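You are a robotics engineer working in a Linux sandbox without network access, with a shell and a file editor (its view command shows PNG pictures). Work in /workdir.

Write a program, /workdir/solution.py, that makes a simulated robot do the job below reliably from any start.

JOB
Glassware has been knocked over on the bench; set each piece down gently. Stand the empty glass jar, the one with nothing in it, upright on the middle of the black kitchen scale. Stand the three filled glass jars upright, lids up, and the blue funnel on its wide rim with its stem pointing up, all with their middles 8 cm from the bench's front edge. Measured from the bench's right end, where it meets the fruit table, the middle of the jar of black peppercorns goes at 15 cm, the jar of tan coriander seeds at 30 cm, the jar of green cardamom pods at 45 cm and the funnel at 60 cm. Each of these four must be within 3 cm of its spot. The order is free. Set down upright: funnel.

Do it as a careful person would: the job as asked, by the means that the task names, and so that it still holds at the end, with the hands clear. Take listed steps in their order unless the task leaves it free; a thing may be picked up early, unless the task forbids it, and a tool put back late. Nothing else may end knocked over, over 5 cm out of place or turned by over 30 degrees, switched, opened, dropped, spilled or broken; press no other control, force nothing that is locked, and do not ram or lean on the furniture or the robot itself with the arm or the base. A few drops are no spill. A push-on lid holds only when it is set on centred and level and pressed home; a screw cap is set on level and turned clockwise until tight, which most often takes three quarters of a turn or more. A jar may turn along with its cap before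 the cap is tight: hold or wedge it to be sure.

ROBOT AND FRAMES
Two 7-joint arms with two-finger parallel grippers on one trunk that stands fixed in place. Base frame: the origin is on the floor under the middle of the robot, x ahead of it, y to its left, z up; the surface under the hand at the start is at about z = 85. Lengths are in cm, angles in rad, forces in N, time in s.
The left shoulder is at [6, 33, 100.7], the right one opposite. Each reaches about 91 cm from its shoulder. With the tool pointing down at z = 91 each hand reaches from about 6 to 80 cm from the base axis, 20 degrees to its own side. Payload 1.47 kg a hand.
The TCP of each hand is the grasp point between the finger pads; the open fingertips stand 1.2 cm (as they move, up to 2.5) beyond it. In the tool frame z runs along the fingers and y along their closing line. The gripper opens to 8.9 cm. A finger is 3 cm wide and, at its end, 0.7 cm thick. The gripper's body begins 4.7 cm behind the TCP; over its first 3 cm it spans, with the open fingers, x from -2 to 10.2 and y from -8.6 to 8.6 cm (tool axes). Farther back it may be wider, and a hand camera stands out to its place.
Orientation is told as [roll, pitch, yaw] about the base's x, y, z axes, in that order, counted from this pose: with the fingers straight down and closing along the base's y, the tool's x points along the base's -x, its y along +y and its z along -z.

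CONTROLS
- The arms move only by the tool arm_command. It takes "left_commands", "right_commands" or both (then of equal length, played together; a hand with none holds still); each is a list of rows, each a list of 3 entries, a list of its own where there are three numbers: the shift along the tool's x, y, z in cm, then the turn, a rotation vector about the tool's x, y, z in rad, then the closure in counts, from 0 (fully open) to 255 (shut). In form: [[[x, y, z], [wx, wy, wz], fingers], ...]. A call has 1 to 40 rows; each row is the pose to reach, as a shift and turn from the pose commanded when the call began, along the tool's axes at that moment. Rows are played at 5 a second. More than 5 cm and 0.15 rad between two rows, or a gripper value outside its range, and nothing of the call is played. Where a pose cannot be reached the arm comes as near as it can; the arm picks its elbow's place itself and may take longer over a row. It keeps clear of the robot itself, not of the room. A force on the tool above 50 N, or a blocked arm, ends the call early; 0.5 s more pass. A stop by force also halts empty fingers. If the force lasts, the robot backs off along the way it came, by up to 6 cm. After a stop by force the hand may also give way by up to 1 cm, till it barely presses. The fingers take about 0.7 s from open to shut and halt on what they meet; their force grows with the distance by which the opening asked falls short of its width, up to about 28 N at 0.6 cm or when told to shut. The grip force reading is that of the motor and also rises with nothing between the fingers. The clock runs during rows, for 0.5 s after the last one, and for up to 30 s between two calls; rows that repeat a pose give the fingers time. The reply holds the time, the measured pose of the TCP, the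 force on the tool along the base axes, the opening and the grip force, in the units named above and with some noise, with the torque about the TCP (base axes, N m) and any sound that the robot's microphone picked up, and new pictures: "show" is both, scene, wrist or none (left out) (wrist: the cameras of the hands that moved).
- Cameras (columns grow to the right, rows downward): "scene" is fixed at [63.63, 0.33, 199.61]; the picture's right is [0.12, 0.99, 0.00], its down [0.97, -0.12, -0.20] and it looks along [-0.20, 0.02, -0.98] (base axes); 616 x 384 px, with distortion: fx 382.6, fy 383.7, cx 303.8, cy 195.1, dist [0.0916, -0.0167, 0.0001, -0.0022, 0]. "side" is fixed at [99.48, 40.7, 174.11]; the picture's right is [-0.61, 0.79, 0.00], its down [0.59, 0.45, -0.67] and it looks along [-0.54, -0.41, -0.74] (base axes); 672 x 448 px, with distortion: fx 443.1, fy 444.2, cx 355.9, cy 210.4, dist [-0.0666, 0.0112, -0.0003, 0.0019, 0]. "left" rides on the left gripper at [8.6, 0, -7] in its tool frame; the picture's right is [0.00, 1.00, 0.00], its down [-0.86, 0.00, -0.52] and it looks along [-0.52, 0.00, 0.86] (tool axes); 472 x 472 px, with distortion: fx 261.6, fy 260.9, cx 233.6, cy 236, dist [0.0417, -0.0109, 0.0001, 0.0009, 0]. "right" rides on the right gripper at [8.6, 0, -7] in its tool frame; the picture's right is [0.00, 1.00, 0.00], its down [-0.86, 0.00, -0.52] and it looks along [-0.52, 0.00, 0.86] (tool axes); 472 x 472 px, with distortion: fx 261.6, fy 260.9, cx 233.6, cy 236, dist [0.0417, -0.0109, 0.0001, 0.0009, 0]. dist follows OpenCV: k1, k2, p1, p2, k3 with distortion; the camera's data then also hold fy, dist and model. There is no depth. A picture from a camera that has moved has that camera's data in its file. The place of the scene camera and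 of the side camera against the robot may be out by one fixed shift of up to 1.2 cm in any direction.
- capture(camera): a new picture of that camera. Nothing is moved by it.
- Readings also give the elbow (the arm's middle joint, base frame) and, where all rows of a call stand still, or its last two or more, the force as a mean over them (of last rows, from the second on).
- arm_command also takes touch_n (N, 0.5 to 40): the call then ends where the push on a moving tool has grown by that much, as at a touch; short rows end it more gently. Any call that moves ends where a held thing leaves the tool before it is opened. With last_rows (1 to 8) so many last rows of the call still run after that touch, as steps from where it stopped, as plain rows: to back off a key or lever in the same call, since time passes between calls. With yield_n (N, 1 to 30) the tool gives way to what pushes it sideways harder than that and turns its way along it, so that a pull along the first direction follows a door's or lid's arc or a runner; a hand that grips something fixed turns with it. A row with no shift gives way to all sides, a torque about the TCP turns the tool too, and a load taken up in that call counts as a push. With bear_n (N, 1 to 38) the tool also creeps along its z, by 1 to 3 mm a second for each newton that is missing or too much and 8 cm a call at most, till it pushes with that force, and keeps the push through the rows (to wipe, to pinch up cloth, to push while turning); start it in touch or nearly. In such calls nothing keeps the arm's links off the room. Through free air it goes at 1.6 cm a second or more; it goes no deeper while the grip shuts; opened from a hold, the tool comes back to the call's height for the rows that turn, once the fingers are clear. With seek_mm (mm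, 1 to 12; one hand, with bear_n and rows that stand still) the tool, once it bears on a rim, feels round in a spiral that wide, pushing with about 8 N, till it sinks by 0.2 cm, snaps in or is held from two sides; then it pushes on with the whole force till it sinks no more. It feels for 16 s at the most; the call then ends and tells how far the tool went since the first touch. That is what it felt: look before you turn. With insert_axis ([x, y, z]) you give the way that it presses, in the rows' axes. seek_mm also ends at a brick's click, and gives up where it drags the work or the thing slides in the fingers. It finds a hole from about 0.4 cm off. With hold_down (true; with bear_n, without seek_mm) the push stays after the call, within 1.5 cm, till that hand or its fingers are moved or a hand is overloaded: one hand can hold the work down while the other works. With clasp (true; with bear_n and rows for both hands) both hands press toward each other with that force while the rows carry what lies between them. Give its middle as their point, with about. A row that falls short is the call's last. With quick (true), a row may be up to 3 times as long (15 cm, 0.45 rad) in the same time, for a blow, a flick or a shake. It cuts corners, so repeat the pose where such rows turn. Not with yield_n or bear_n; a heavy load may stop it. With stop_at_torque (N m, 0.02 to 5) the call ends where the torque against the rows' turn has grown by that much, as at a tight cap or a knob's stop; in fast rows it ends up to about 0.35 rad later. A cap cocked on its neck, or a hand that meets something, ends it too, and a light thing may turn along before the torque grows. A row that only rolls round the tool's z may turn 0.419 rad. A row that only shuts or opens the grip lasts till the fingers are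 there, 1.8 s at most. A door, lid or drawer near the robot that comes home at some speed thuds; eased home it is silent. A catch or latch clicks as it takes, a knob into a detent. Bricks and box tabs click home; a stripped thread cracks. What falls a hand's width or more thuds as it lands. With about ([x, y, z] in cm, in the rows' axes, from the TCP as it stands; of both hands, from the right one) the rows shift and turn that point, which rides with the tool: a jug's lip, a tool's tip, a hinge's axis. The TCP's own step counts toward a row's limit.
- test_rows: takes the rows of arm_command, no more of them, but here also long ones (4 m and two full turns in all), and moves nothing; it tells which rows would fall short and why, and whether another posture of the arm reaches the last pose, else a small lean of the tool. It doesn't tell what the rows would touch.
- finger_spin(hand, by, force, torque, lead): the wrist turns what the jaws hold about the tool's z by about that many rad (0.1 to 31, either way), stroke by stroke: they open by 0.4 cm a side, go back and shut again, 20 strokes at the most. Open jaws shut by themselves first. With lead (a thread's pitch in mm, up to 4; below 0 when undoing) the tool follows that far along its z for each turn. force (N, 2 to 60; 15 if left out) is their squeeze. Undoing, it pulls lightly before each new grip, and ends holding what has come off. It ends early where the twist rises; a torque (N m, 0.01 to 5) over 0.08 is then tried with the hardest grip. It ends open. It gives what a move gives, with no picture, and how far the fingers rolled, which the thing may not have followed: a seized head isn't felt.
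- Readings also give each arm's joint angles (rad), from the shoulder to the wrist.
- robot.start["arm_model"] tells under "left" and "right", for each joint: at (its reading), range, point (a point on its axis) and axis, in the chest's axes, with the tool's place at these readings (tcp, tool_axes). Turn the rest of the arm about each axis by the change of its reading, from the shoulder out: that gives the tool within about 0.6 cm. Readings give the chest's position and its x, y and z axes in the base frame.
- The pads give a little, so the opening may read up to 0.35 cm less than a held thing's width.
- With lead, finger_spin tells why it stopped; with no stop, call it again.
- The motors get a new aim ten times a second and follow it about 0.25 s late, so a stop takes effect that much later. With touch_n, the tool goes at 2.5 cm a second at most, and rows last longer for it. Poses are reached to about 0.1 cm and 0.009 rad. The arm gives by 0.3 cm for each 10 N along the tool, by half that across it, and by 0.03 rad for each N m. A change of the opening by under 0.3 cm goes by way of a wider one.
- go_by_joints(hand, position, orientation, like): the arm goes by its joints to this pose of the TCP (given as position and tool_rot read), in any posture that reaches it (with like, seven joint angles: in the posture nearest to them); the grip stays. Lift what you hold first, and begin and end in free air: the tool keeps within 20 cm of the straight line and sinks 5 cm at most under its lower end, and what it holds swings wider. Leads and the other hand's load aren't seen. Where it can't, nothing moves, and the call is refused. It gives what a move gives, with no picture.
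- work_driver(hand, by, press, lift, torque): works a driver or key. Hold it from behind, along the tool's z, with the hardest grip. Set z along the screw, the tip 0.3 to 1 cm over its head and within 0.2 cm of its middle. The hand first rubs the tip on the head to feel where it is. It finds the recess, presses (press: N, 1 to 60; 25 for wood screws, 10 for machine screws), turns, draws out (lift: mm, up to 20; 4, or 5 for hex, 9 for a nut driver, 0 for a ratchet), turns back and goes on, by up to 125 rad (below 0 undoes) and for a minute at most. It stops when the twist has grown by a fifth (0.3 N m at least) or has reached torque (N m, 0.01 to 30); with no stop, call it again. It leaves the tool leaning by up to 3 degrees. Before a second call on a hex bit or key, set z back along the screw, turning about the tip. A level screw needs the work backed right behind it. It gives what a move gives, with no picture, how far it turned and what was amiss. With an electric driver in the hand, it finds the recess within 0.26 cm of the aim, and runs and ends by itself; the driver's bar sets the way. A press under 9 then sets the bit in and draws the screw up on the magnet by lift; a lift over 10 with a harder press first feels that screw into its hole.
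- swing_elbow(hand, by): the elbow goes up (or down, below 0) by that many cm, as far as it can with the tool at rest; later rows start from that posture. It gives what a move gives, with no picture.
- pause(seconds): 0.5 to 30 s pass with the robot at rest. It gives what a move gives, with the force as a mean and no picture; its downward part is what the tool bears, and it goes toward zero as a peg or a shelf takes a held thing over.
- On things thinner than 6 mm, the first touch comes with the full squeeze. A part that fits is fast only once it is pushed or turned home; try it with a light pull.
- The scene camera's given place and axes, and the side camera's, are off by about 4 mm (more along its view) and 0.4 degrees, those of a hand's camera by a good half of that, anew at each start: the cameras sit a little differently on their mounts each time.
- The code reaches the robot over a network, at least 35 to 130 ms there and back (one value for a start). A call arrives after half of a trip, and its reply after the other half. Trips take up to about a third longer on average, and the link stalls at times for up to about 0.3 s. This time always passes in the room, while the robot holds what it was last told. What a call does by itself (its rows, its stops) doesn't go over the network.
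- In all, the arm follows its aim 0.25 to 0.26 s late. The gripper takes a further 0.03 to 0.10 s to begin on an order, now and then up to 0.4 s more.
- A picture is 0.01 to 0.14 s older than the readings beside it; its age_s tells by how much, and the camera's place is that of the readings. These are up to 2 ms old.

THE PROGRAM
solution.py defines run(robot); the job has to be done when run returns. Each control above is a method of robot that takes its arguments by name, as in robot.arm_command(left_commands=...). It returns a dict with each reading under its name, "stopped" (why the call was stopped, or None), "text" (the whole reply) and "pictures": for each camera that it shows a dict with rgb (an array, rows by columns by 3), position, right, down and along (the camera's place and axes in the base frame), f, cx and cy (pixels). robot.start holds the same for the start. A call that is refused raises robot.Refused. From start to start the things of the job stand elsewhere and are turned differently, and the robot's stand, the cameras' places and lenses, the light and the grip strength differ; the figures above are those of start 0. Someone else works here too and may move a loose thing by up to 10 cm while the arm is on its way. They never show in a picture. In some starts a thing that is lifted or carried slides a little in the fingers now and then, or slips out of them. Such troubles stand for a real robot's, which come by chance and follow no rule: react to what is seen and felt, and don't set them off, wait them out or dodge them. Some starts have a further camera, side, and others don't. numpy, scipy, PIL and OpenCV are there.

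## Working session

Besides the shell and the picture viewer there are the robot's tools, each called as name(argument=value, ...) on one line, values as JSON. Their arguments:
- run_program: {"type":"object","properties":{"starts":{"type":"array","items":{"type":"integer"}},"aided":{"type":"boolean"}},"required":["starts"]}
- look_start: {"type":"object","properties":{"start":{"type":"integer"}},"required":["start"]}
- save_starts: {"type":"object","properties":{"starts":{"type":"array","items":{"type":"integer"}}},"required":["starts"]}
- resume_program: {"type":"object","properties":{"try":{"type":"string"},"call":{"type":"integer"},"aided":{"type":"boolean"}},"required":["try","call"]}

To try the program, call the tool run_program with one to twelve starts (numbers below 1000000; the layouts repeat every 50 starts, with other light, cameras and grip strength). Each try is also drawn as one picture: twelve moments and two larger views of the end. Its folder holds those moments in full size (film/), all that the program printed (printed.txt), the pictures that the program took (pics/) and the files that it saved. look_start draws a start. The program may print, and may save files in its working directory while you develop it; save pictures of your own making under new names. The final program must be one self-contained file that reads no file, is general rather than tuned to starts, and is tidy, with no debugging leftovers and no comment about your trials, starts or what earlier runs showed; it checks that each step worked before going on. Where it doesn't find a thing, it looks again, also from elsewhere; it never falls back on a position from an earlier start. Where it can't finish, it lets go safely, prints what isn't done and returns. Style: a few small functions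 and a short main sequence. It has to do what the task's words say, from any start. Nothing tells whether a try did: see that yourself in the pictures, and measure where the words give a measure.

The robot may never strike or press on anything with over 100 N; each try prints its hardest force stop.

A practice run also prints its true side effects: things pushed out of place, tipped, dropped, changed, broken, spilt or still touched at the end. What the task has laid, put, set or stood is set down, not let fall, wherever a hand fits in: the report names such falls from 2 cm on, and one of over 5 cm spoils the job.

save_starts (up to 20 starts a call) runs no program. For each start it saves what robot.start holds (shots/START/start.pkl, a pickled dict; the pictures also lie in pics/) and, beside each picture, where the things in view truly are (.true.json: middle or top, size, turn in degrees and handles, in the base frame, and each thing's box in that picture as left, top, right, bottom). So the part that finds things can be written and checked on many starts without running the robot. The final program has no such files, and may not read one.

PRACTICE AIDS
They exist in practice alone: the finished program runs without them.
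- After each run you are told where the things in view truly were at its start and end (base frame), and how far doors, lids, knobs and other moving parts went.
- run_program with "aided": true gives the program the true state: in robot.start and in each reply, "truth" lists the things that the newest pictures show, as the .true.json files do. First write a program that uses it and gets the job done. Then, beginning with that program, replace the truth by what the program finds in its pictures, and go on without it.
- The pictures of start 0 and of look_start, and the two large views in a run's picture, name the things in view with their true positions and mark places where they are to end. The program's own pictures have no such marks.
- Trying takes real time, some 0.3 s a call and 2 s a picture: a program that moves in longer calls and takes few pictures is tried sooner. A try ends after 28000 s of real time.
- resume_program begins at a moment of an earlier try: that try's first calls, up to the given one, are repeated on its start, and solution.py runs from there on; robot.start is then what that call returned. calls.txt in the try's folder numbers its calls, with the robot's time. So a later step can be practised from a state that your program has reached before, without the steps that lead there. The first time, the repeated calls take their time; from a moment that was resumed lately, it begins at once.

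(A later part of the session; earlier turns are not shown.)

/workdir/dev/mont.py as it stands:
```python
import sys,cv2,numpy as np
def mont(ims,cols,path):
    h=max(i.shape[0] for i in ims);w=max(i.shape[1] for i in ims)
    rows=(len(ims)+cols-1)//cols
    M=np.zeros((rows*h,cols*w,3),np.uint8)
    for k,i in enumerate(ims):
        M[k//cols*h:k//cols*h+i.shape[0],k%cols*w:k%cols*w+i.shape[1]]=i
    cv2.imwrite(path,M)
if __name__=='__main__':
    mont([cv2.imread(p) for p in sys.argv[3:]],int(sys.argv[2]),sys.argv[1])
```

View /workdir/out/m0.png

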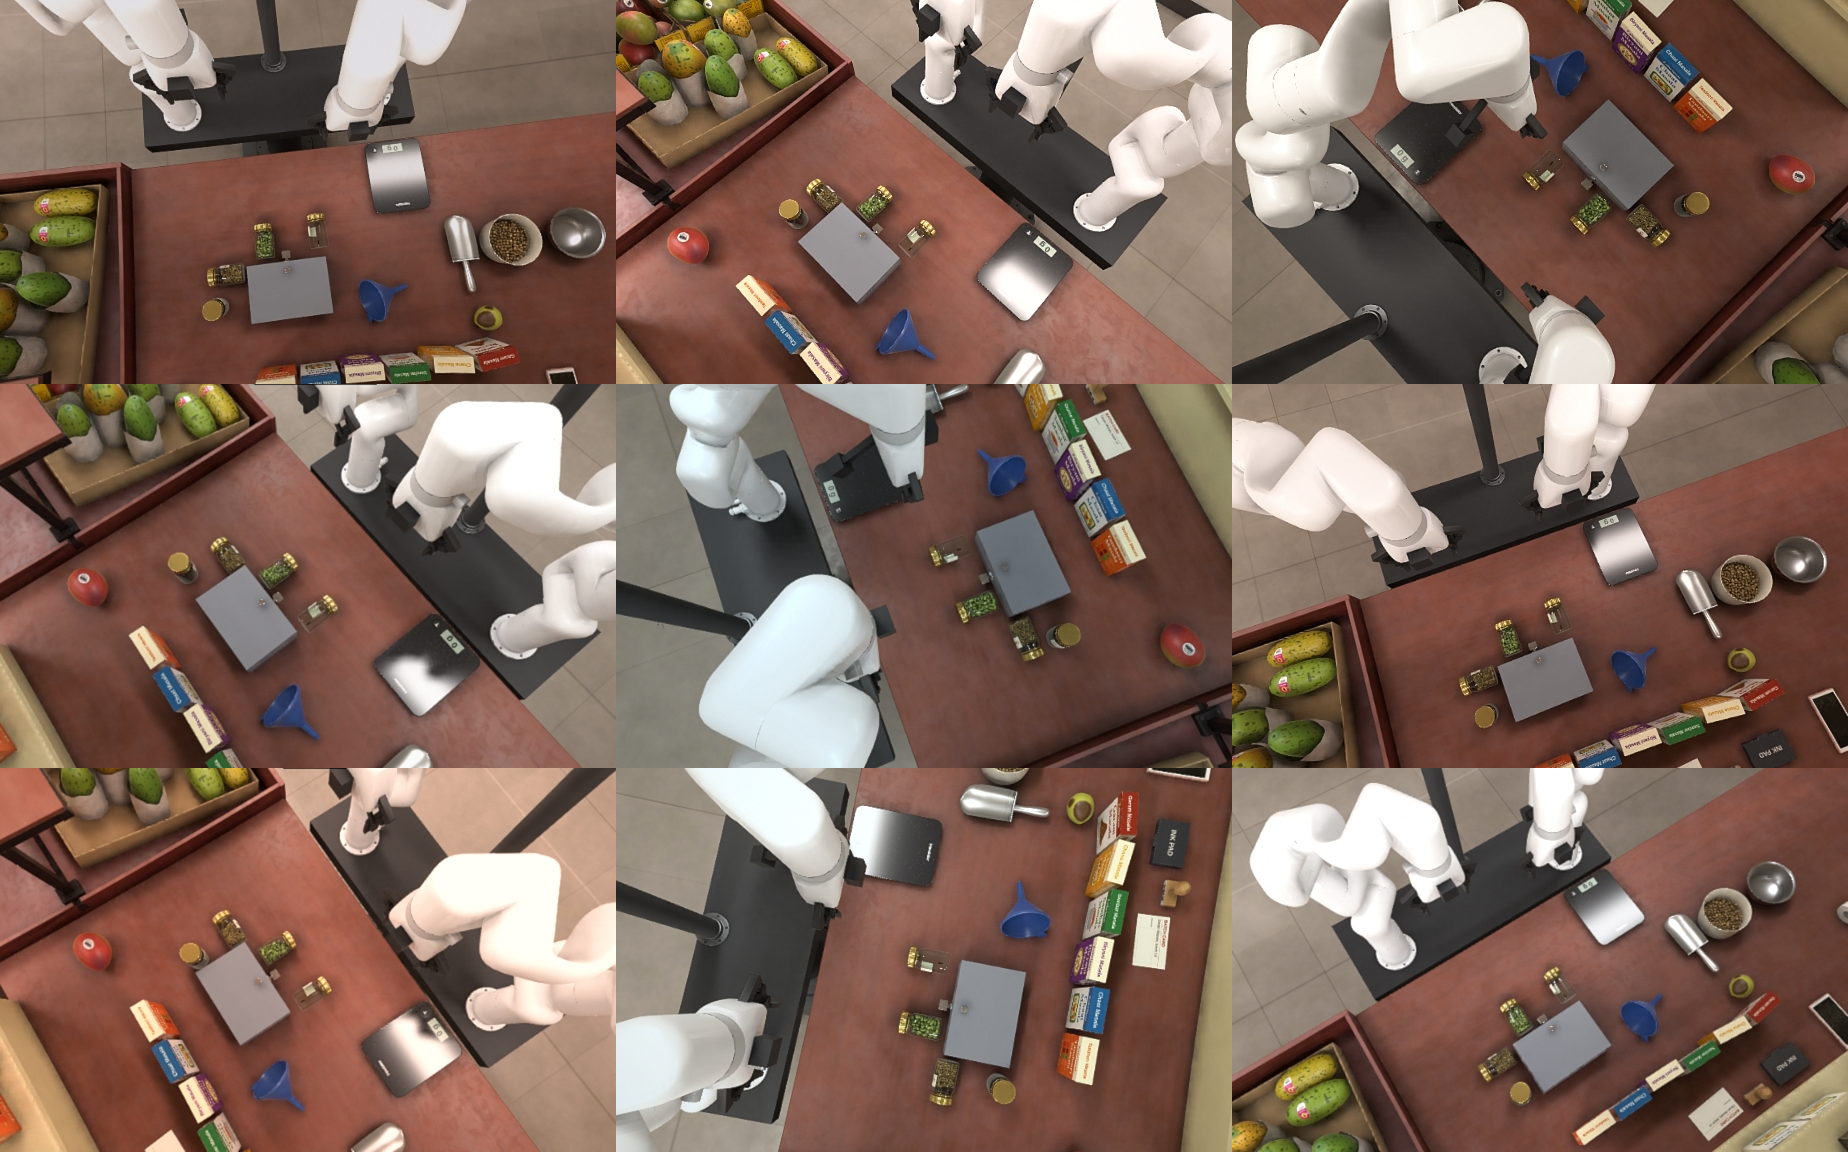

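View /workdir/out/m1.png

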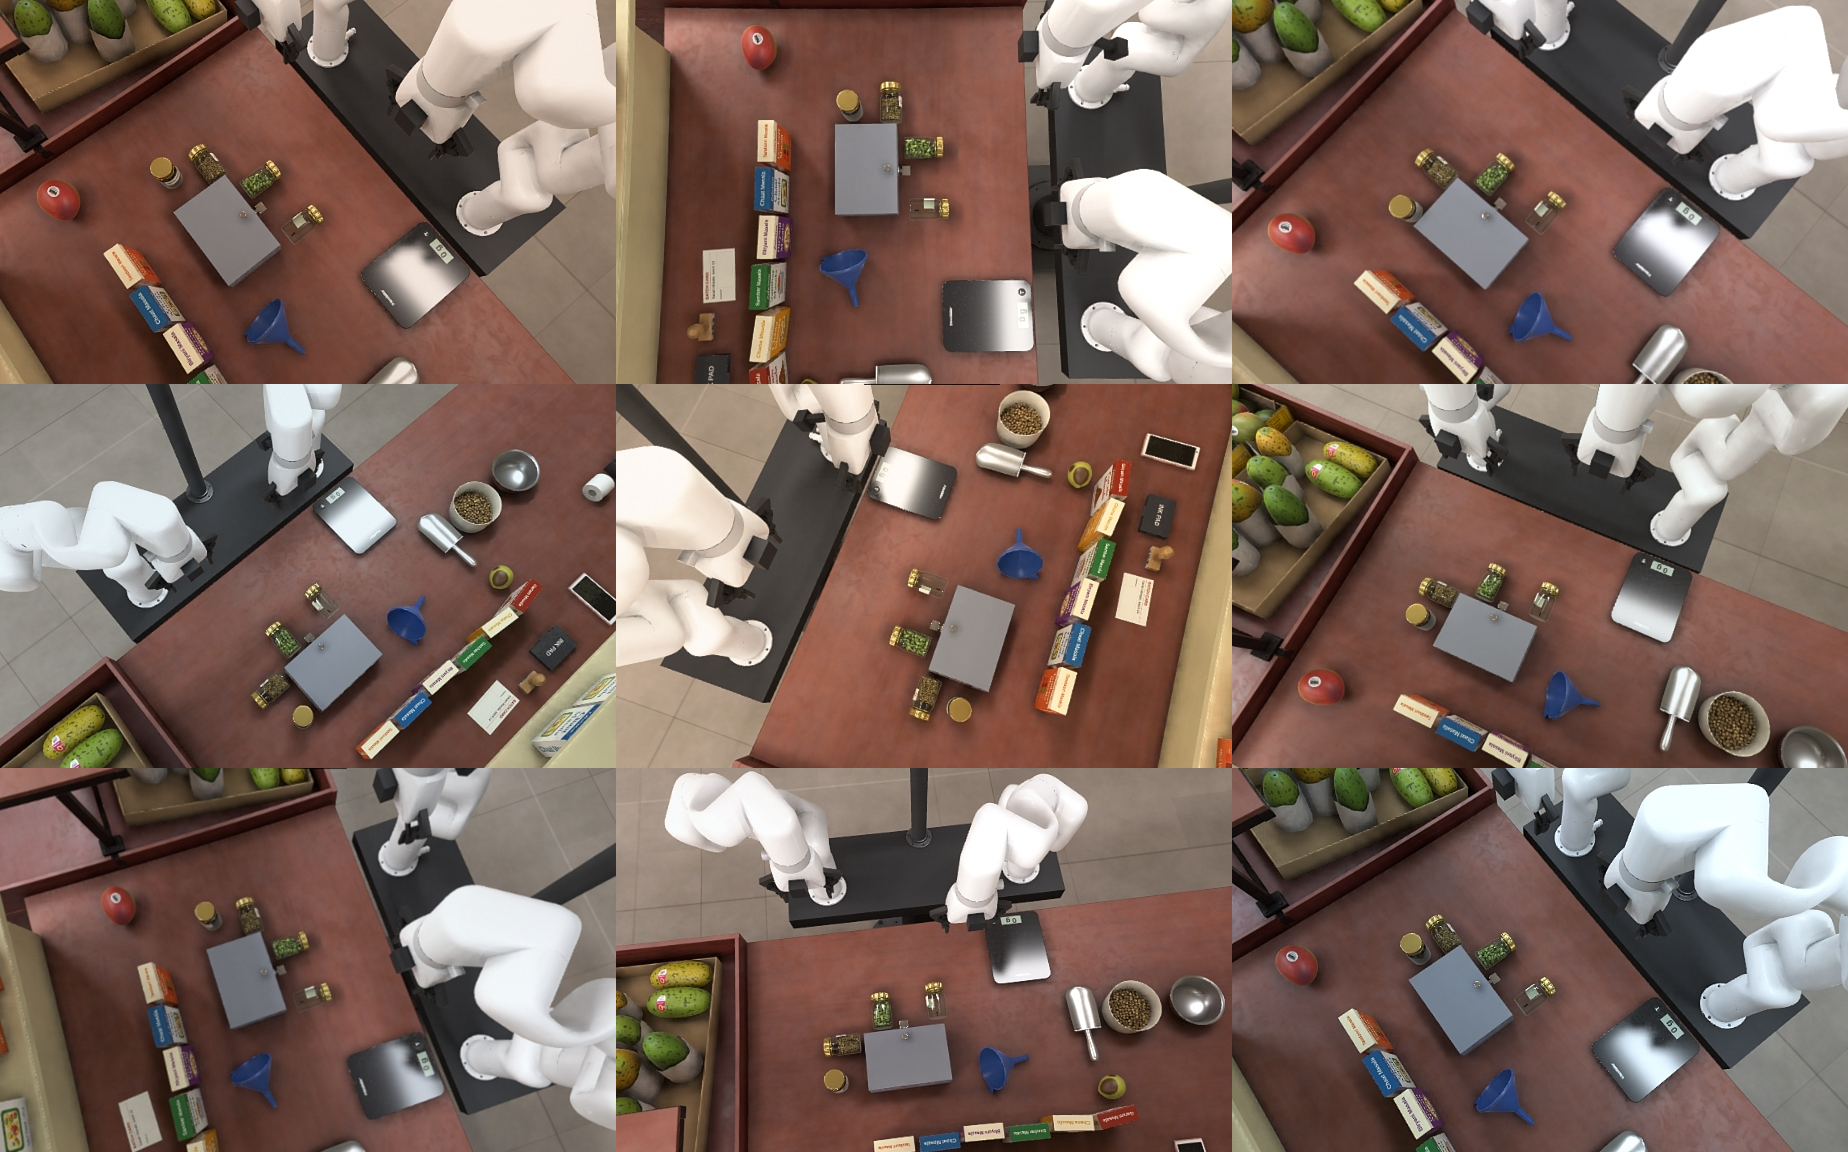

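```bash
cd /workdir; python3 - <<'E'
import json,glob,pickle
for s in range(20,30):
    T={}
    for f in glob.glob(f'shots/{s}/pics/*.true.json'):
        for t in json.load(open(f))['things']:
            T[(t['name'],str(t.get('centre',t.get('top'))))]=t
    d=pickle.load(open(f'shots/{s}/start.pkl','rb'))
    print('---',s,d['left_position'],d['right_position'],d['left_joint angles'],d['right_joint angles'])
    print([ (k[0][-6:],k[1],T[k].get('yaw'),T[k].get('tilt')) for k in sorted(T) if k[0] in('funnel','glass spice jar','packing bench')])
import cv2,sys
sys.path.insert(0,'dev')
from mont import mont
a=cv2.imread('shots/0/pics/000_side.png')[200:440,180:460]
b=cv2.imread('shots/2/pics/000_left.png')[100:340,60:340]
c=cv2.imread('shots/10/pics/000_scene.png')[70:310,170:450]
d=cv2.imread('shots/2/pics/000_right.png')[100:340,100:380]
mont([cv2.resize(i,None,fx=3,fy=3,interpolation=cv2.INTER_CUBIC) for i in (a,b,c,d)],2,'out/a.png')
E
```

```text
--- 20 [38.84, 5.08, 127.17] [30.7, -24.31, 125.11] [0.475, 0.122, 0.274, 0.974, -0.037, 2.051, -2.412] [1.302, -0.635, -0.459, 1.642, -0.302, 2.063, -2.363]
[('funnel', '[68.3, 19.4, 87.4]', -8.0, 113), ('ce jar', '[48.1, 1.9, 87.7]', -90.0, 90), ('ce jar', '[49.1, -13.8, 87.7]', -90.0, 90), ('ce jar', '[57.0, -25.2, 87.7]', 0.0, 90), ('ce jar', '[70.9, -25.7, 89.6]', -49.0, 0), (' bench', '[35.0, 50.0, 85.0]', -90.0, None)]
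--- 21 [39.12, 2.21, 128.28] [24.32, -20.84, 132.17] [0.654, 0.316, 0.171, 0.646, -0.065, 2.183, -2.361] [0.997, -0.452, -0.192, 1.332, -0.108, 2.251, -2.384]
[('funnel', '[73.3, 14.4, 87.4]', -8.0, 113), ('ce jar', '[53.1, -3.1, 87.7]', -90.0, 90), ('ce jar', '[54.1, -18.9, 87.7]', -90.0, 90), ('ce jar', '[62.0, -30.2, 87.7]', 0.0, 90), ('ce jar', '[70.8, -29.7, 89.6]', 80.0, 0), (' bench', '[40.0, 45.0, 85.0]', -90.0, None)]
--- 22 [46.11, 3.82, 125.07] [28.51, -26.83, 130.41] [0.52, 0.431, 0.237, 0.592, -0.115, 2.126, -2.466] [1.157, -0.541, -0.394, 1.408, -0.253, 2.224, -2.482]
[('funnel', '[68.3, 14.4, 87.4]', -8.0, 113), ('ce jar', '[48.1, -3.1, 87.7]', -90.0, 90), ('ce jar', '[49.1, -18.8, 87.7]', -90.0, 90), ('ce jar', '[57.0, -30.1, 87.7]', 0.0, 90), ('ce jar', '[65.3, -32.1, 89.6]', 163.0, 0), (' bench', '[35.0, 45.0, 85.0]', -90.0, None)]
--- 23 [36.24, 14.82, 125.11] [29.55, -12.34, 129.68] [0.663, -0.232, -0.093, 1.442, -0.023, 1.932, -2.578] [0.644, -0.243, 0.054, 1.285, 0.014, 2.1, -2.438]
[('funnel', '[68.3, 24.4, 87.4]', -8.0, 113), ('ce jar', '[48.1, 6.9, 87.7]', -90.0, 90), ('ce jar', '[49.1, -8.8, 87.7]', -90.0, 90), ('ce jar', '[57.0, -20.2, 87.7]', 0.0, 90), ('ce jar', '[70.2, -23.4, 89.6]', 36.0, 0), (' bench', '[35.0, 55.0, 85.0]', -90.0, None)]
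--- 24 [30.65, 9.37, 128.1] [27.04, -17.12, 132.4] [0.651, -0.197, 0.087, 1.3, 0.019, 2.037, -2.396] [0.941, -0.314, -0.175, 1.229, -0.07, 2.222, -2.41]
[('funnel', '[73.3, 19.4, 87.4]', -8.0, 113), ('ce jar', '[53.1, 1.9, 87.7]', -90.0, 90), ('ce jar', '[54.1, -13.8, 87.7]', -90.0, 90), ('ce jar', '[62.0, -25.2, 87.7]', 0.0, 90), ('ce jar', '[70.8, -23.9, 89.6]', -170.0, 0), (' bench', '[40.0, 50.0, 85.0]', -90.0, None)]
--- 25 [30.73, 9.08, 125.09] [30.21, -24.92, 125.11] [0.733, -0.26, 0.026, 1.468, 0.007, 1.934, -2.381] [1.358, -0.674, -0.468, 1.651, -0.33, 2.086, -2.327]
[('funnel', '[68.3, 19.4, 87.4]', -8.0, 113), ('ce jar', '[48.1, 1.9, 87.7]', -90.0, 90), ('ce jar', '[49.1, -13.8, 87.7]', -90.0, 90), ('ce jar', '[57.0, -25.2, 87.7]', 0.0, 90), ('ce jar', '[67.1, -28.4, 89.6]', 130.0, 0), (' bench', '[35.0, 50.0, 85.0]', -90.0, None)]
--- 26 [36.66, 13.74, 125.1] [35.44, -16.67, 125.11] [0.604, -0.202, -0.035, 1.412, -0.007, 1.93, -2.574] [1.292, -0.353, -0.532, 1.484, -0.19, 1.96, -2.428]
[('funnel', '[73.3, 24.4, 87.4]', -8.0, 113), ('ce jar', '[53.1, 6.9, 87.7]', -90.0, 90), ('ce jar', '[54.1, -8.9, 87.7]', -90.0, 90), ('ce jar', '[62.0, -20.2, 87.7]', 0.0, 90), ('ce jar', '[72.1, -20.6, 89.6]', 156.0, 0), (' bench', '[40.0, 55.0, 85.0]', -90.0, None)]
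--- 27 [31.04, 7.92, 125.1] [33.98, -19.51, 125.1] [0.723, -0.227, 0.049, 1.436, 0.012, 1.932, -2.368] [1.281, -0.452, -0.503, 1.548, -0.232, 1.986, -2.414]
[('funnel', '[73.3, 19.4, 87.4]', -8.0, 113), ('ce jar', '[53.1, 1.9, 87.7]', -90.0, 90), ('ce jar', '[54.1, -13.8, 87.7]', -90.0, 90), ('ce jar', '[62.0, -25.1, 87.7]', 0.0, 90), ('ce jar', '[73.2, -23.8, 89.6]', -173.0, 0), (' bench', '[40.0, 50.0, 85.0]', -90.0, None)]
--- 28 [31.4, 6.33, 128.14] [31.1, -23.78, 125.11] [0.668, -0.105, 0.124, 1.203, 0.014, 2.04, -2.346] [1.3, -0.614, -0.464, 1.634, -0.297, 2.053, -2.37]
[('funnel', '[68.3, 19.4, 87.4]', -8.0, 113), ('ce jar', '[48.1, 1.9, 87.7]', -90.0, 90), ('ce jar', '[49.1, -13.9, 87.7]', -90.0, 90), ('ce jar', '[57.0, -25.2, 87.7]', 0.0, 90), ('ce jar', '[70.7, -25.3, 89.6]', -80.0, 0), (' bench', '[35.0, 50.0, 85.0]', -90.0, None)]
--- 29 [36.98, 12.79, 125.11] [28.75, -14.13, 129.24] [0.831, -0.18, -0.204, 1.386, -0.04, 1.932, -2.527] [0.799, -0.311, -0.07, 1.361, -0.024, 2.091, -2.421]
[('funnel', '[68.3, 24.4, 87.4]', -8.0, 113), ('ce jar', '[48.1, 6.9, 87.7]', -90.0, 90), ('ce jar', '[49.1, -8.8, 87.7]', -90.0, 90), ('ce jar', '[57.0, -20.2, 87.7]', 0.0, 90), ('ce jar', '[66.1, -18.4, 89.6]', -93.0, 0), (' bench', '[35.0, 55.0, 85.0]', -90.0, None)]
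```

View /workdir/out/a.png

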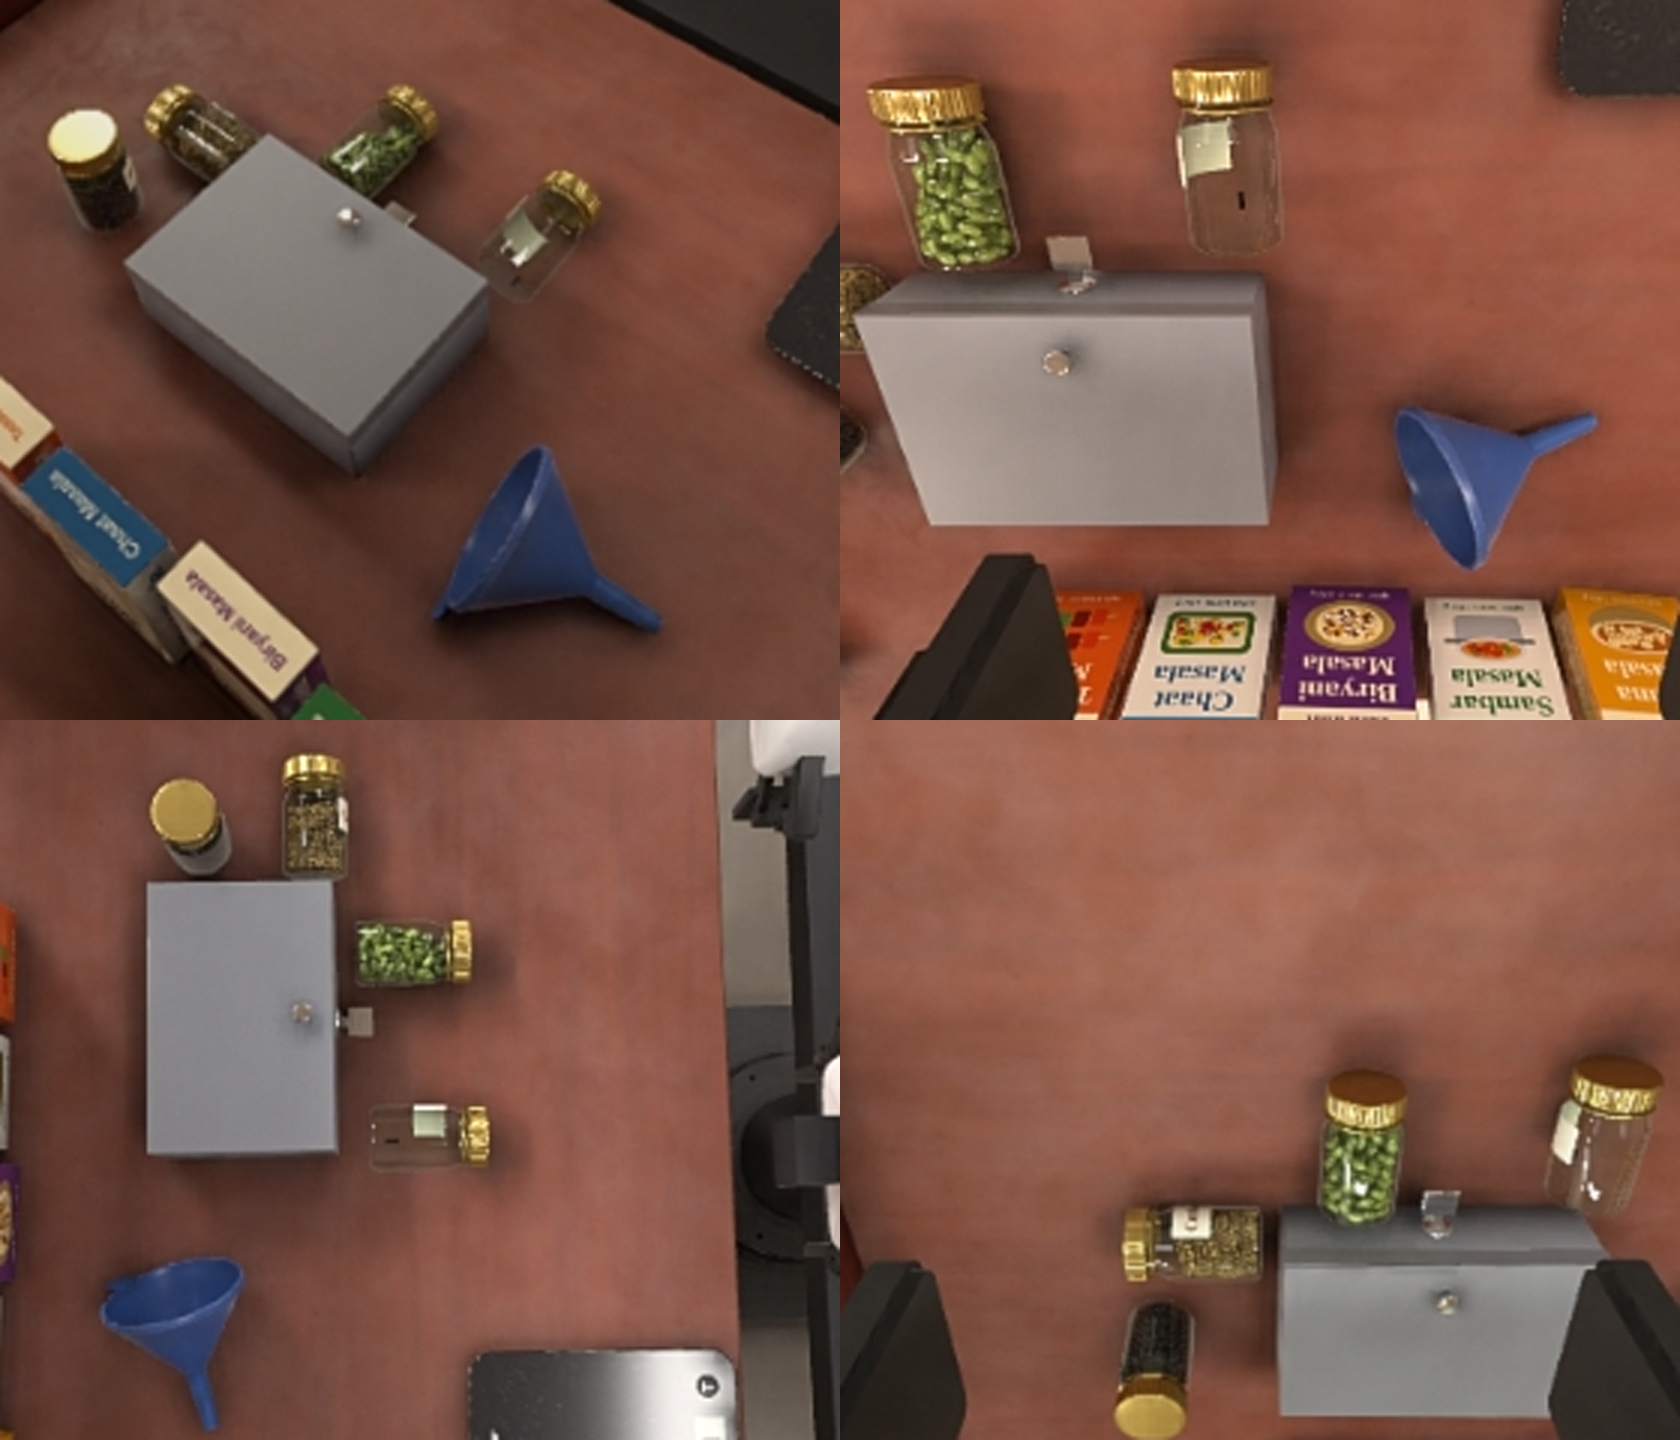

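```bash
cd /workdir; cat > dev/base.py <<'E'
import numpy as np, cv2, pickle, json
from scipy.spatial.transform import Rotation as Rot, Slerp
DOWN=np.diag([-1.,1.,-1.]); UP=np.array([0,0,1.])
def unit(v): return np.asarray(v,float)/np.linalg.norm(v)
def heading(a): return np.array([np.cos(a),np.sin(a),0.])
def tool(yaw,pitch=0.):
    "yaw: direction the camera looks to; pitch>0 swings the fingers toward it (camera low)"
    return Rot.from_euler('yz',[-pitch,yaw]).as_matrix()@DOWN
class Arm:
    def __init__(s,robot,side):
        s.robot,s.side,s.grip=robot,side,0
        s.read(robot.start)
    def read(s,r):
        s.last=r
        s.p=np.array(r[s.side+'_position']); s.R=Rot.from_euler('xyz',r[s.side+'_tool_rot']).as_matrix()@DOWN
        s.width=r[s.side+'_width']; s.q=r.get(s.side+'_joint angles'); s.force=np.array(r[s.side+'_force'])
        return r
    def rows(s,poses):
        return [[(s.R.T@(p-s.p)).tolist(),Rot.from_matrix(s.R.T@R).as_rotvec().tolist(),s.grip] for p,R in poses]
    def path(s,p,R,step=4.,turn=.13):
        w=Rot.from_matrix(s.R.T@R).as_rotvec()
        n=int(max(np.linalg.norm(p-s.p)/step,np.linalg.norm(w)/turn))+1
        return [(s.p+(p-s.p)*k/n,s.R@Rot.from_rotvec(w*k/n).as_matrix()) for k in range(1,n+1)]
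    def go(s,p,R=None,step=4.,turn=.13,**kw):
        p=np.array(p,float); R=s.R if R is None else R
        P=s.path(p,R,step,turn)
        while P:
            r=s.read(s.robot.arm_command(**{s.side+'_commands':s.rows(P[:40])},**kw)); P=P[40:]
            if r['stopped']: print('STOP',r['stopped']); break
        print(s.side,'at',s.p,'err %.2f %.3f'%(np.linalg.norm(s.p-p),Rot.from_matrix(s.R.T@R).magnitude()),'q',s.q,'F',s.force,'w',s.width)
        return r
    def fingers(s,g):
        s.grip=g
        r=s.read(s.robot.arm_command(**{s.side+'_commands':[[[0,0,0],[0,0,0],g]]*2}))
        print('fingers',g,s.width,r[s.side+'_grasp_force'],s.force,r['stopped']); return r
    def test(s,poses):
        return s.robot.test_rows(**{s.side+'_commands':s.rows(poses)})
E
cat > dev/e1.py <<'E'
def run(robot):
    L,R=Arm(robot,'left'),Arm(robot,'right')
    T=robot.start['truth']
    print(T)
    r=R.test([(np.array([50,-10,95.]),tool(np.pi-.01,-.78))]); print({k:v for k,v in r.items() if k!='pictures'})
    r=R.test([(np.array([50,-10,110.]),tool(1.5,0)),(np.array([50,-10,95.]),tool(np.pi-.01,-.78))]); print({k:v for k,v in r.items() if k!='pictures'})
    r=R.test([(np.array([50,-10,110.]),tool(-1.5,0)),(np.array([50,-10,95.]),tool(np.pi-.01,-.78)),(np.array([150,-10,95.]),tool(np.pi-.01,-.78))]); print({k:v for k,v in r.items() if k!='pictures'})
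    L.go([45,35,120],tool(0,-.3)); r=robot.capture(camera='left'); print({k:v for k,v in r.items() if k!='pictures'})
    R.go([45,-40,120],tool(0,-.45)); robot.capture(camera='right'); robot.capture(camera='scene')
    R.go([60,-15,115],tool(0,-.45)); robot.capture(camera='right')
    L.go([62,20,115],tool(0,-.45)); robot.capture(camera='left')
    L.go([40,40,120],tool(0,0))
    R.go([50,-8.8,105],tool(0,-.3)); robot.capture(camera='right')
    r=R.go([50,-8.8,105],tool(1.5,0),show='wrist'); print({k:v for k,v in r.items() if k!='pictures'})
E
cat dev/base.py dev/e1.py > solution.py
```

```text
(no output)
```

run_program(starts=[0], aided=true)

```text
start 0: the program ran to its end; ended at 17 s after 16 calls; force stops 0; side effects: none; picture: runs/003_start0/film.png
truly, at the start (base frame, cm): glass spice jar middle [53.1, 6.9, 87.7], turned -90.0 degrees; kitchen scale pan top [40.8, 33.0, 86.8], turned -90.0 degrees; glass spice jar middle [54.1, -8.8, 87.7], turned -90.0 degrees; packing bench top [40.0, 55.0, 85.0], turned -90.0 degrees; glass spice jar middle [62.0, -20.1, 87.7], turned 0.0 degrees; glass spice jar middle [70.6, -23.4, 89.6], turned -100.0 degrees; funnel middle [73.3, 24.4, 87.4], turned -8.0 degrees; lid middle [48.8, 6.9, 87.7], turned -90.0 degrees; kitchen scale tare button middle [30.4, 27.5, 86.9], slid to -0.0 (shut 0.0, open 0.2); kitchen scale middle [39.0, 33.0, 85.9], turned -90.0 degrees
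truly, at the end (base frame, cm): glass spice jar middle [53.1, 6.9, 87.7], turned -90.0 degrees; kitchen scale pan top [40.8, 33.0, 86.8], turned -90.0 degrees; glass spice jar middle [54.1, -8.8, 87.7], turned -90.0 degrees; packing bench top [40.0, 55.0, 85.0], turned -90.0 degrees; glass spice jar middle [62.0, -20.1, 87.7], turned 0.0 degrees; glass spice jar middle [70.6, -23.4, 89.6], turned -100.0 degrees; funnel middle [73.3, 24.4, 87.4], turned -8.0 degrees; lid middle [49.9, -8.8, 87.7], turned -90.0 degrees; cash box key middle [59.6, -2.7, 87.6], turned to -90.0 degrees (shut 0.0, open -90.0); cash box lid middle [67.9, -3.0, 91.6], turned to -0.0 degrees (shut 0.0, open 105.0); lid middle [48.8, 6.9, 87.7], turned -90.0 degrees; lid middle [62.0, -24.4, 87.7], turned 0.0 degrees; cash box middle [67.9, -3.0, 87.5], turned -90.0 degrees; lid middle [70.6, -23.4, 93.9], turned -100.0 degrees; kitchen scale middle [39.0, 33.0, 85.9], turned -90.0 degrees; kitchen scale tare button middle [30.4, 27.5, 86.9], slid to -0.0 (shut 0.0, open 0.2)
truly, parts that move: kitchen scale tare button slides from 0 (shut) to 2 (open) mm: -0 at the start, -0 to -0 on the way, -0 at the end; cash box lid turns from 0 (shut) to 105 (open) degrees: -0 at the start, -0 to -0 on the way, -0 at the end; cash box key turns from 0 (shut) to -90 (open) degrees: -90 at the start, -90 to -90 on the way, -90 at the end
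joint 7 at its end (1 is at the shoulder); short by 0.2 cm and 0.14 rad)', "right joints allow a turn about the tool's z of": [6.109, 0.0], 'chest position': [0.02, 0.02, 100.69], 'chest axes': [[1.0, -0.0001, 0.0], [0.0001, 1.0, -0.0001], [0.0, 0.0001, 1.0]], 'truth': [{'name': 'glass spice jar', 'centre': [53.1, 6.9, 87.7], 'size': [5.4, 5.4, 9.3], 'yaw': -90.0, 'tilt': 90, 'foot_top_z': [84.0, 91.4]}, {'name': 'kitchen scale pan', 'top': [40.8, 33.0, 86.8], 'size': [14.6, 14.0], 'yaw': -90.0}, {'name': 'glass spice jar', 'centre': [54.1, -8.8, 87.7], 'size': [5.4, 5.4, 9.3], 'yaw': -90.0, 'tilt': 90, 'foot_top_z': [84.3, 91.1]}, {'name': 'packing bench', 'top': [40.0, 55.0, 85.0], 'size': [180.0, 23.0], 'yaw': -90.0}, {'name': 'glass spice jar', 'centre': [62.0, -20.1, 87.7], 'size': [5.4, 5.4, 9.3], 'yaw': 0.0, 'tilt': 90, 'foot_top_z': [84.2, 91.2]}, {'name': 'glass spice jar', 'centre': [70.6, -23.4, 89.6], 'size': [5.4, 5.4, 9.3], 'yaw': -100.0, 'tilt': 0, 'foot_top_z': [85.0, 94.3]}, {'name': 'funnel', 'centre': [73.3, 24.4, 87.4], 'size': [13.5, 11.5, 12.5], 'yaw': -8.0, 'tilt': 113, 'foot_top_z': [76.9, 98.0]}, {'name': 'lid', 'centre': [49.9, -8.8, 87.7], 'size': [5.1, 5.1, 1.5], 'yaw': -90.0, 'tilt': 90, 'foot_top_z': [84.5, 90.9]}, {'name': 'cash box key', 'centre': [59.6, -2.7, 87.6], 'handles': [[58.3, -3.0, 87.7]], 'moves': 'turns', 'axis': [1.0, 0.0, 0.0], 'pivot': [60.5, -3.0, 87.7], 'now': -90.0, 'shut_open': [0.0, -90.0]}, {'name': 'cash box lid', 'centre': [67.9, -3.0, 91.6], 'handles': [[63.0, -3.0, 92.9]], 'moves': 'turns', 'axis': [0.0, 1.0, 0.0], 'pivot': [75.6, -3.0, 90.0], 'now': -0.0, 'shut_open': [0.0, 105.0]}, {'name': 'lid', 'centre': [48.8, 6.9, 87.7], 'size': [5.1, 5.1, 1.5], 'yaw': -90.0, 'tilt': 90, 'foot_top_z': [84.2, 91.2]}, {'name':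 'lid', 'centre': [62.0, -24.4, 87.7], 'size': [5.1, 5.1, 1.5], 'yaw': 0.0, 'tilt': 90, 'foot_top_z': [84.4, 91.0]}, {'name': 'cash box', 'centre': [67.9, -3.0, 87.5], 'size': [22.0, 15.3, 5.0], 'yaw': -90.0, 'tilt': 0, 'foot_top_z': [85.0, 90.0]}, {'name': 'lid', 'centre': [70.6, -23.4, 93.9], 'size': [5.1, 5.1, 1.5], 'yaw': -100.0, 'tilt': 0, 'foot_top_z': [93.1, 94.6]}, {'name': 'kitchen scale', 'centre': [39.0, 33.0, 85.9], 'size': [17.0, 22.0, 1.8], 'yaw': -90.0, 'tilt': 0, 'foot_top_z': [85.0, 86.8]}, {'name': 'kitchen scale tare button', 'centre': [30.4, 27.5, 86.9], 'handles': [[30.4, 27.5, 87.1]], 'moves': 'slides', 'axis': [0.0, 0.0, -1.0], 'now': -0.0, 'shut_open': [0.0, 0.2]}]}
```

```bash
cd /workdir; ls runs/003_start0 runs/003_start0/pics; sed "s/'truth'.*//" runs/003_start0/printed.txt | tail -n +2 | cut -c1-1500; cat runs/003_start0/calls.txt | cut -c1-200; python3 dev/mont.py out/a.png 3 $(ls runs/003_start0/pics/*.png | grep -v 000_ | grep -v scene)
```

```text
runs/003_start0:
calls.txt
film
film.png
pics
printed.txt
solution.py

runs/003_start0/pics:
000_left.json
000_left.png
000_right.json
000_right.png
000_scene.json
000_scene.png
000_side.json
000_side.png
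005_left.json
005_left.png
008_right.json
008_right.png
009_scene.json
009_scene.png
011_right.json
011_right.png
013_left.json
013_left.png
017_right.json
017_right.png
018_right.json
018_right.png
{'stopped': None, 'text': "right hand would fall short: row 1 (row 1: the arm would meet the robot's body; short by 21.0 cm and 1.553 rad; another posture of the arm reaches the last pose)", 'right hand would fall short': "row 1 (row 1: the arm would meet the robot's body; short by 21.0 cm and 1.553 rad; another posture of the arm reaches the last pose)", 
{'stopped': None, 'text': 'right hand would fall short: row 1, 2 (row 1: joint 7 at its end (1 is at the shoulder); short by 4.1 cm and 0.209 rad; another posture of the arm reaches the last pose)', 'right hand would fall short': 'row 1, 2 (row 1: joint 7 at its end (1 is at the shoulder); short by 4.1 cm and 0.209 rad; another posture of the arm reaches the last pose)', 
{'stopped': None, 'text': 'right hand would fall short: row 2, 3 (row 2: joint 7 at its end (1 is at the shoulder); short by 5.6 cm and 1.728 rad; no clear posture reaches the last pose from here)', 'right hand would fall short': 'row 2, 3 (row 2: joint 7 at its end (1 is at the shoulder); short by 5.6 cm and 1.728 rad; no clear posture reaches the last pose from here)', 
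left at [ 44.85  35.01 120.01] err 0.15 0.004 q [2.133, -0.78, -1.192, 1.134, -0.674, 2.395, -2.513] F [ 0.9 -1.4  0.3] w 8.87
{'stopped': None, 'text': 'taken', 'taken': '', 
right at [ 44.83 -40.09 120.08] err 0.21 0.004 q [2.267, -0.557, -1.772, 0.92, -0.494, 2.457, -2.902] F [-0.7  0.8  0.3] w 8.88
right at [ 50.6  -30.52 118.08] err 18.40 0.003 q [2.944, -0.771, -2.019, 0.374, -0.681, 2.594, -2.801] F [ 0.8 -0.4  0.3] w 8.88
left at [ 52.65  28.16 117.73] err 12.71 0.087 q [2.981, -0.817, -1.747, 0.354, -0.935, 2.555, -2.735] F [-0.3  1.2  0.6] w 8.87
left at [ 40.02  39.9  120.04] err 0.11 0.005 q [1.859, -1.129, -0.656, 1.578, -0.909, 2.37, -2.346] F [ 0.7 -0.8  0.2] w 8.87
right at [ 49.87  -8.79 105.11] err 0.17 0.005 q [2.705, -0.827, -1.628, 1.311, -0.588, 1.888, -2.182] F [-0.4 -0.9  1. ] w 8.88
right at [ 49.96  -8.82 104.81] err 0.20 0.256 q [2.901, -1.543, -0.773, 1.524, -1.525, 2.407, -3.06] F [-0.1  0.6 -0.3] w 8.88
{'stopped': None, 'text': "time_s: 17.2\nleft_position: [40.02, 40.02, 120.03]\nleft_tool_rot: [0.003, 0.002, -0.003]\nleft_force: [0.1, 1.2, -0.1]\nleft_moment: [-0.03, -0.01, 0.04]\nleft_width: 8.87\nleft_grasp_force: 0.1\nleft_joint angles: [1.857, -1.131, -0.656, 1.578, -0.909, 2.37, -2.347]\nleft_elbow: [15.75, 55.96, 117.08]\nright_position: [49.96, -8.82, 104.81]\nright_tool_rot: [0.033, 0.042, 1.25]\nright_force: [-0.1, 0.6, -0.3]\nright_moment: [0.02, 0.05, 0.01]\nright_width: 8.88\nright_grasp_force: 0.1\nright_joint angles: [2.901, -1.543, -0.773, 1.524, -1.525, 2.407, -3.06]\nright_elbow: [35.18, -36.47, 105.3]\nright hand out of reach, approached as far as the arm can: row 11 (row 11: joint 7 at its end (1 is at the shoulder); short by 0.2 cm and 0.14 rad)\nright joints allow a turn about the tool's z of: [6.109, 0.0]\nchest position: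 [0.02, 0.02, 100.69]\nchest axes: [[1.0, -0.0001, 0.0], [0.0001, 1.0, -0.0001], [0.0, 0.0001, 1.0]]", 'time_s': 17.2, 'left_position': [40.02, 40.02, 120.03], 'left_tool_rot': [0.003, 0.002, -0.003], 'left_force': [0.1, 1.2, -0.1], 'left_moment': [-0.03, -0.01, 0.04], 'left_width': 8.87, 'left_grasp_force': 0.1, 'left_joint angles': [1.857, -1.131, -0.656, 1.578, -0.909, 2.37, -2.347], 'left_elbow': [15.75, 55.96, 117.08], 'right_position': [49.96, -8.82, 104.81], 'right_tool_rot': [0.033, 0.042, 1.25], 'right_force': [-0.1, 0.6, -0.3], 'right_moment': [0.02, 0.05, 0.01], 'right_width': 8.88, 'right_grasp_force': 0.1, 'right_joint a
1 0.1 s test_rows
2 0.1 s test_rows
3 0.1 s test_rows
4 3.1 s arm_command
5 3.1 s capture
6 6.4 s arm_command
7 6.4 s capture
8 6.4 s capture
9 8.0 s arm_command
10 8.0 s capture
11 9.7 s arm_command
12 9.7 s capture
13 12.3 s arm_command
14 14.4 s arm_command
15 14.4 s capture
16 17.2 s arm_command
```

View /workdir/out/a.png

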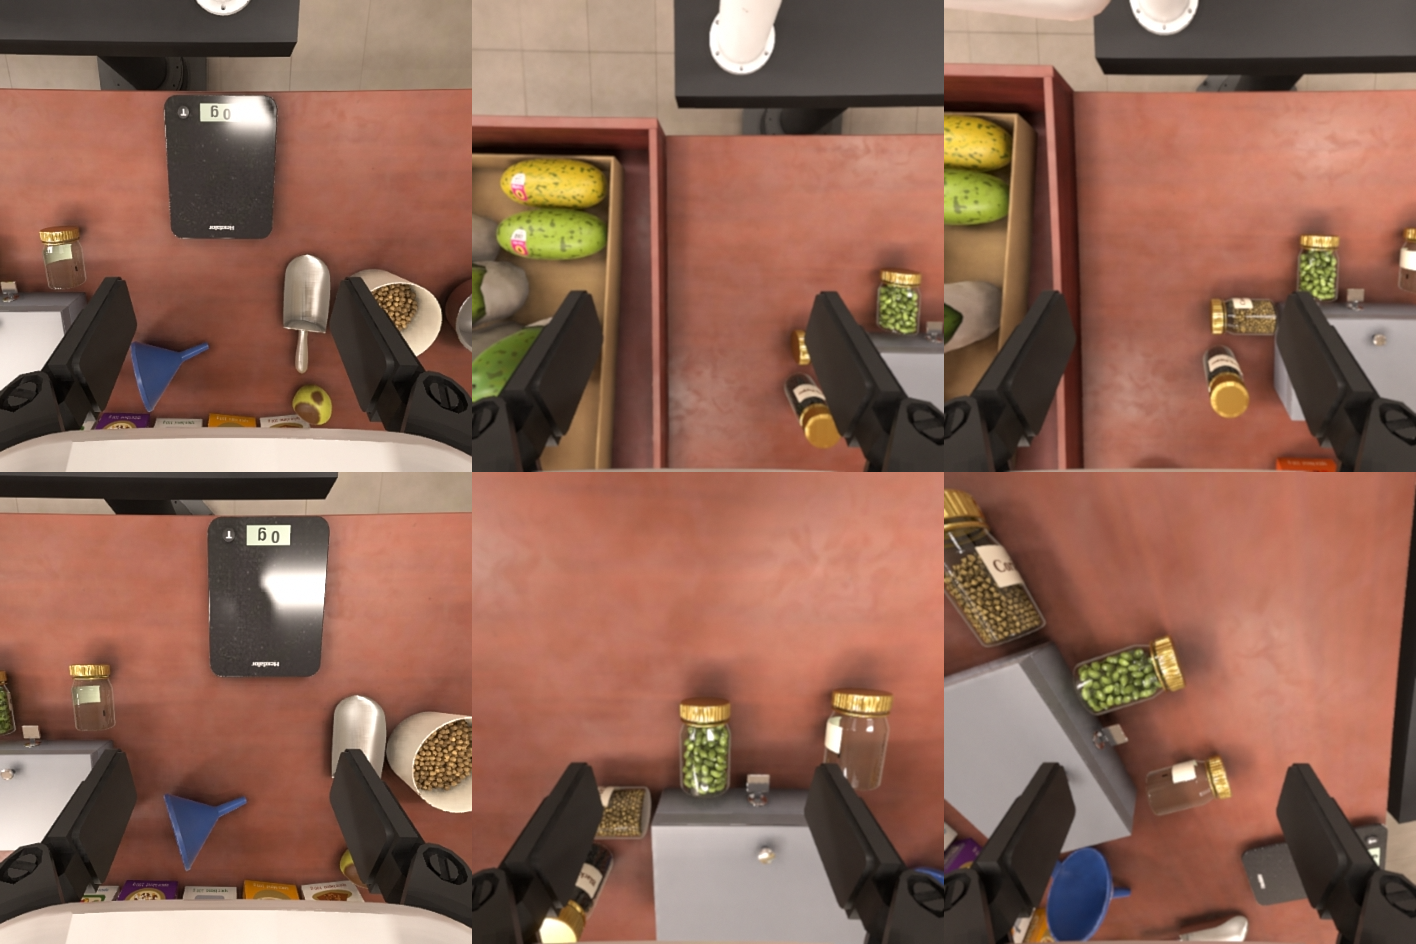

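```bash
cd /workdir; cat > dev/util.py <<'E'
import numpy as np, cv2, json, glob, pickle, os
from mont import mont
def load(p):
    p=p[:-4] if p.endswith('.png') else p
    d=json.load(open(p+'.json'))
    v={k:(np.array(x) if isinstance(x,list) else x) for k,x in d.items()}
    v['rgb']=cv2.imread(p+'.png')[:,:,::-1].copy(); v['name']=p
    return v
def project(v,P):
    d=P-v['position']; z=np.maximum(d@v['along'],1e-3)
    x,y=d@v['right']/z,d@v['down']/z
    k1,k2,p1,p2,k3=v['dist']; r2=np.minimum(x*x+y*y,2.5); s=1+r2*(k1+r2*(k2+r2*k3))
    return np.stack([v['f']*(x*s+2*p1*x*y+p2*(r2+2*x*x))+v['cx'],v['fy']*(y*s+p1*(r2+2*y*y)+2*p2*x*y)+v['cy']],-1)
def rings(b,a,prof,n=40):
    u=np.cross(a,[.3,.5,.81]);u/=np.linalg.norm(u);w=np.cross(a,u);t=np.linspace(0,2*np.pi,n,endpoint=False)
    c=np.outer(np.cos(t),u)+np.outer(np.sin(t),w)
    return np.array([b+s*a+r*c for s,r in prof])
def crop_draw(v,b,a,prof,half=60,Z=5):
    R=project(v,rings(b,a,prof)); c=R.reshape(-1,2).mean(0).astype(int)
    M=np.array([[Z,0,(half-c[0])*Z],[0,Z,(half-c[1])*Z]],float)
    im=cv2.warpAffine(v['rgb'][:,:,::-1],M,(2*half*Z,2*half*Z),flags=cv2.INTER_CUBIC)
    R=((R-c+half)*Z).astype(np.int32)
    m=np.zeros(im.shape[:2],np.uint8)
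    for i in range(len(R)-1): cv2.fillConvexPoly(m,cv2.convexHull(R[i:i+2].reshape(-1,2)),1)
    cv2.drawContours(im,cv2.findContours(m,cv2.RETR_EXTERNAL,cv2.CHAIN_APPROX_NONE)[0],-1,(255,255,0),1)
    return im
E
cat > dev/t1.py <<'E'
from util import *
from scipy.optimize import minimize
V=[load(p) for p in ['runs/003_start0/pics/005_left','runs/003_start0/pics/013_left','runs/003_start0/pics/000_left']]
def blue(v):
    f=v['rgb'].astype(float); return np.clip((f[...,2]-f[...,0])/(f.sum(-1)+30)*8,-1,1)
B=[cv2.resize(blue(v),None,fx=4,fy=4) for v in V]
def mk(x):
    h,t=x[3],x[4]; a=np.array([np.cos(h)*np.cos(t),np.sin(h)*np.cos(t),np.sin(t)])
    return x[:3],a,[(0,5.75),(x[9],5.7),(x[5],x[6]),(x[8],x[7])]
def cost(x):
    b,a,prof=mk(x);c=0
    for v,bl in zip(V,B):
        R=(project(v,rings(b,a,prof))*4+1.5).round().astype(np.int32); o=R.reshape(-1,2).min(0); R-=o; s=R.reshape(-1,2).max(0)+1
        m=np.zeros((s[1],s[0]),np.uint8)
        for i in range(len(R)-1): cv2.fillConvexPoly(m,cv2.convexHull(R[i:i+2].reshape(-1,2)),1)
        w=bl[o[1]:o[1]+s[1],o[0]:o[0]+s[0]]
        c-=(m[:w.shape[0],:w.shape[1]]*w).sum()
    return c
x=np.array([73.5,18.5,90.3,1.75,-.4,7.5,.9,.5,12.5,.5])
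for k in range(4):
    x=minimize(cost,x,method='Nelder-Mead',options=dict(initial_simplex=np.vstack([x,x+np.diag([.5,.5,.5,.1,.1,.5,.2,.2,.4,.3])/(k+1)]),maxfev=1500)).x;print(x.round(2),cost(x))
ims=[crop_draw(v,*mk(x),half=55) for v in V]
JAR=[(0,2.5),(.3,2.7),(6.6,2.7),(7.4,2.2),(8.15,2.2),(8.15,2.55),(9.65,2.55)]
ims.append(crop_draw(load('runs/003_start0/pics/017_right'),np.array([58.75,-8.8,87.7]),np.array([-1.,0,0]),JAR,55))
ims.append(crop_draw(load('runs/003_start0/pics/018_right'),np.array([58.75,-8.8,87.7]),np.array([-1.,0,0]),JAR,55))
ims.append(crop_draw(load('runs/003_start0/pics/018_right'),np.array([57.75,6.9,87.7]),np.array([-1.,0,0]),JAR,55))
mont(ims,3,'out/a.png')
E
python3 dev/t1.py
```

```text
[73.59 18.83 89.72  1.8  -0.38  7.03  0.95  0.56 12.5   0.44] -88496.19899301602
[73.59 18.83 89.72  1.8  -0.38  7.04  0.95  0.56 12.49  0.43] -88542.1320469144
[73.59 18.83 89.72  1.8  -0.38  7.04  0.95  0.56 12.49  0.43] -88542.1320469144
[73.59 18.83 89.72  1.8  -0.38  7.04  0.95  0.56 12.49  0.43] -88542.1320469144
```

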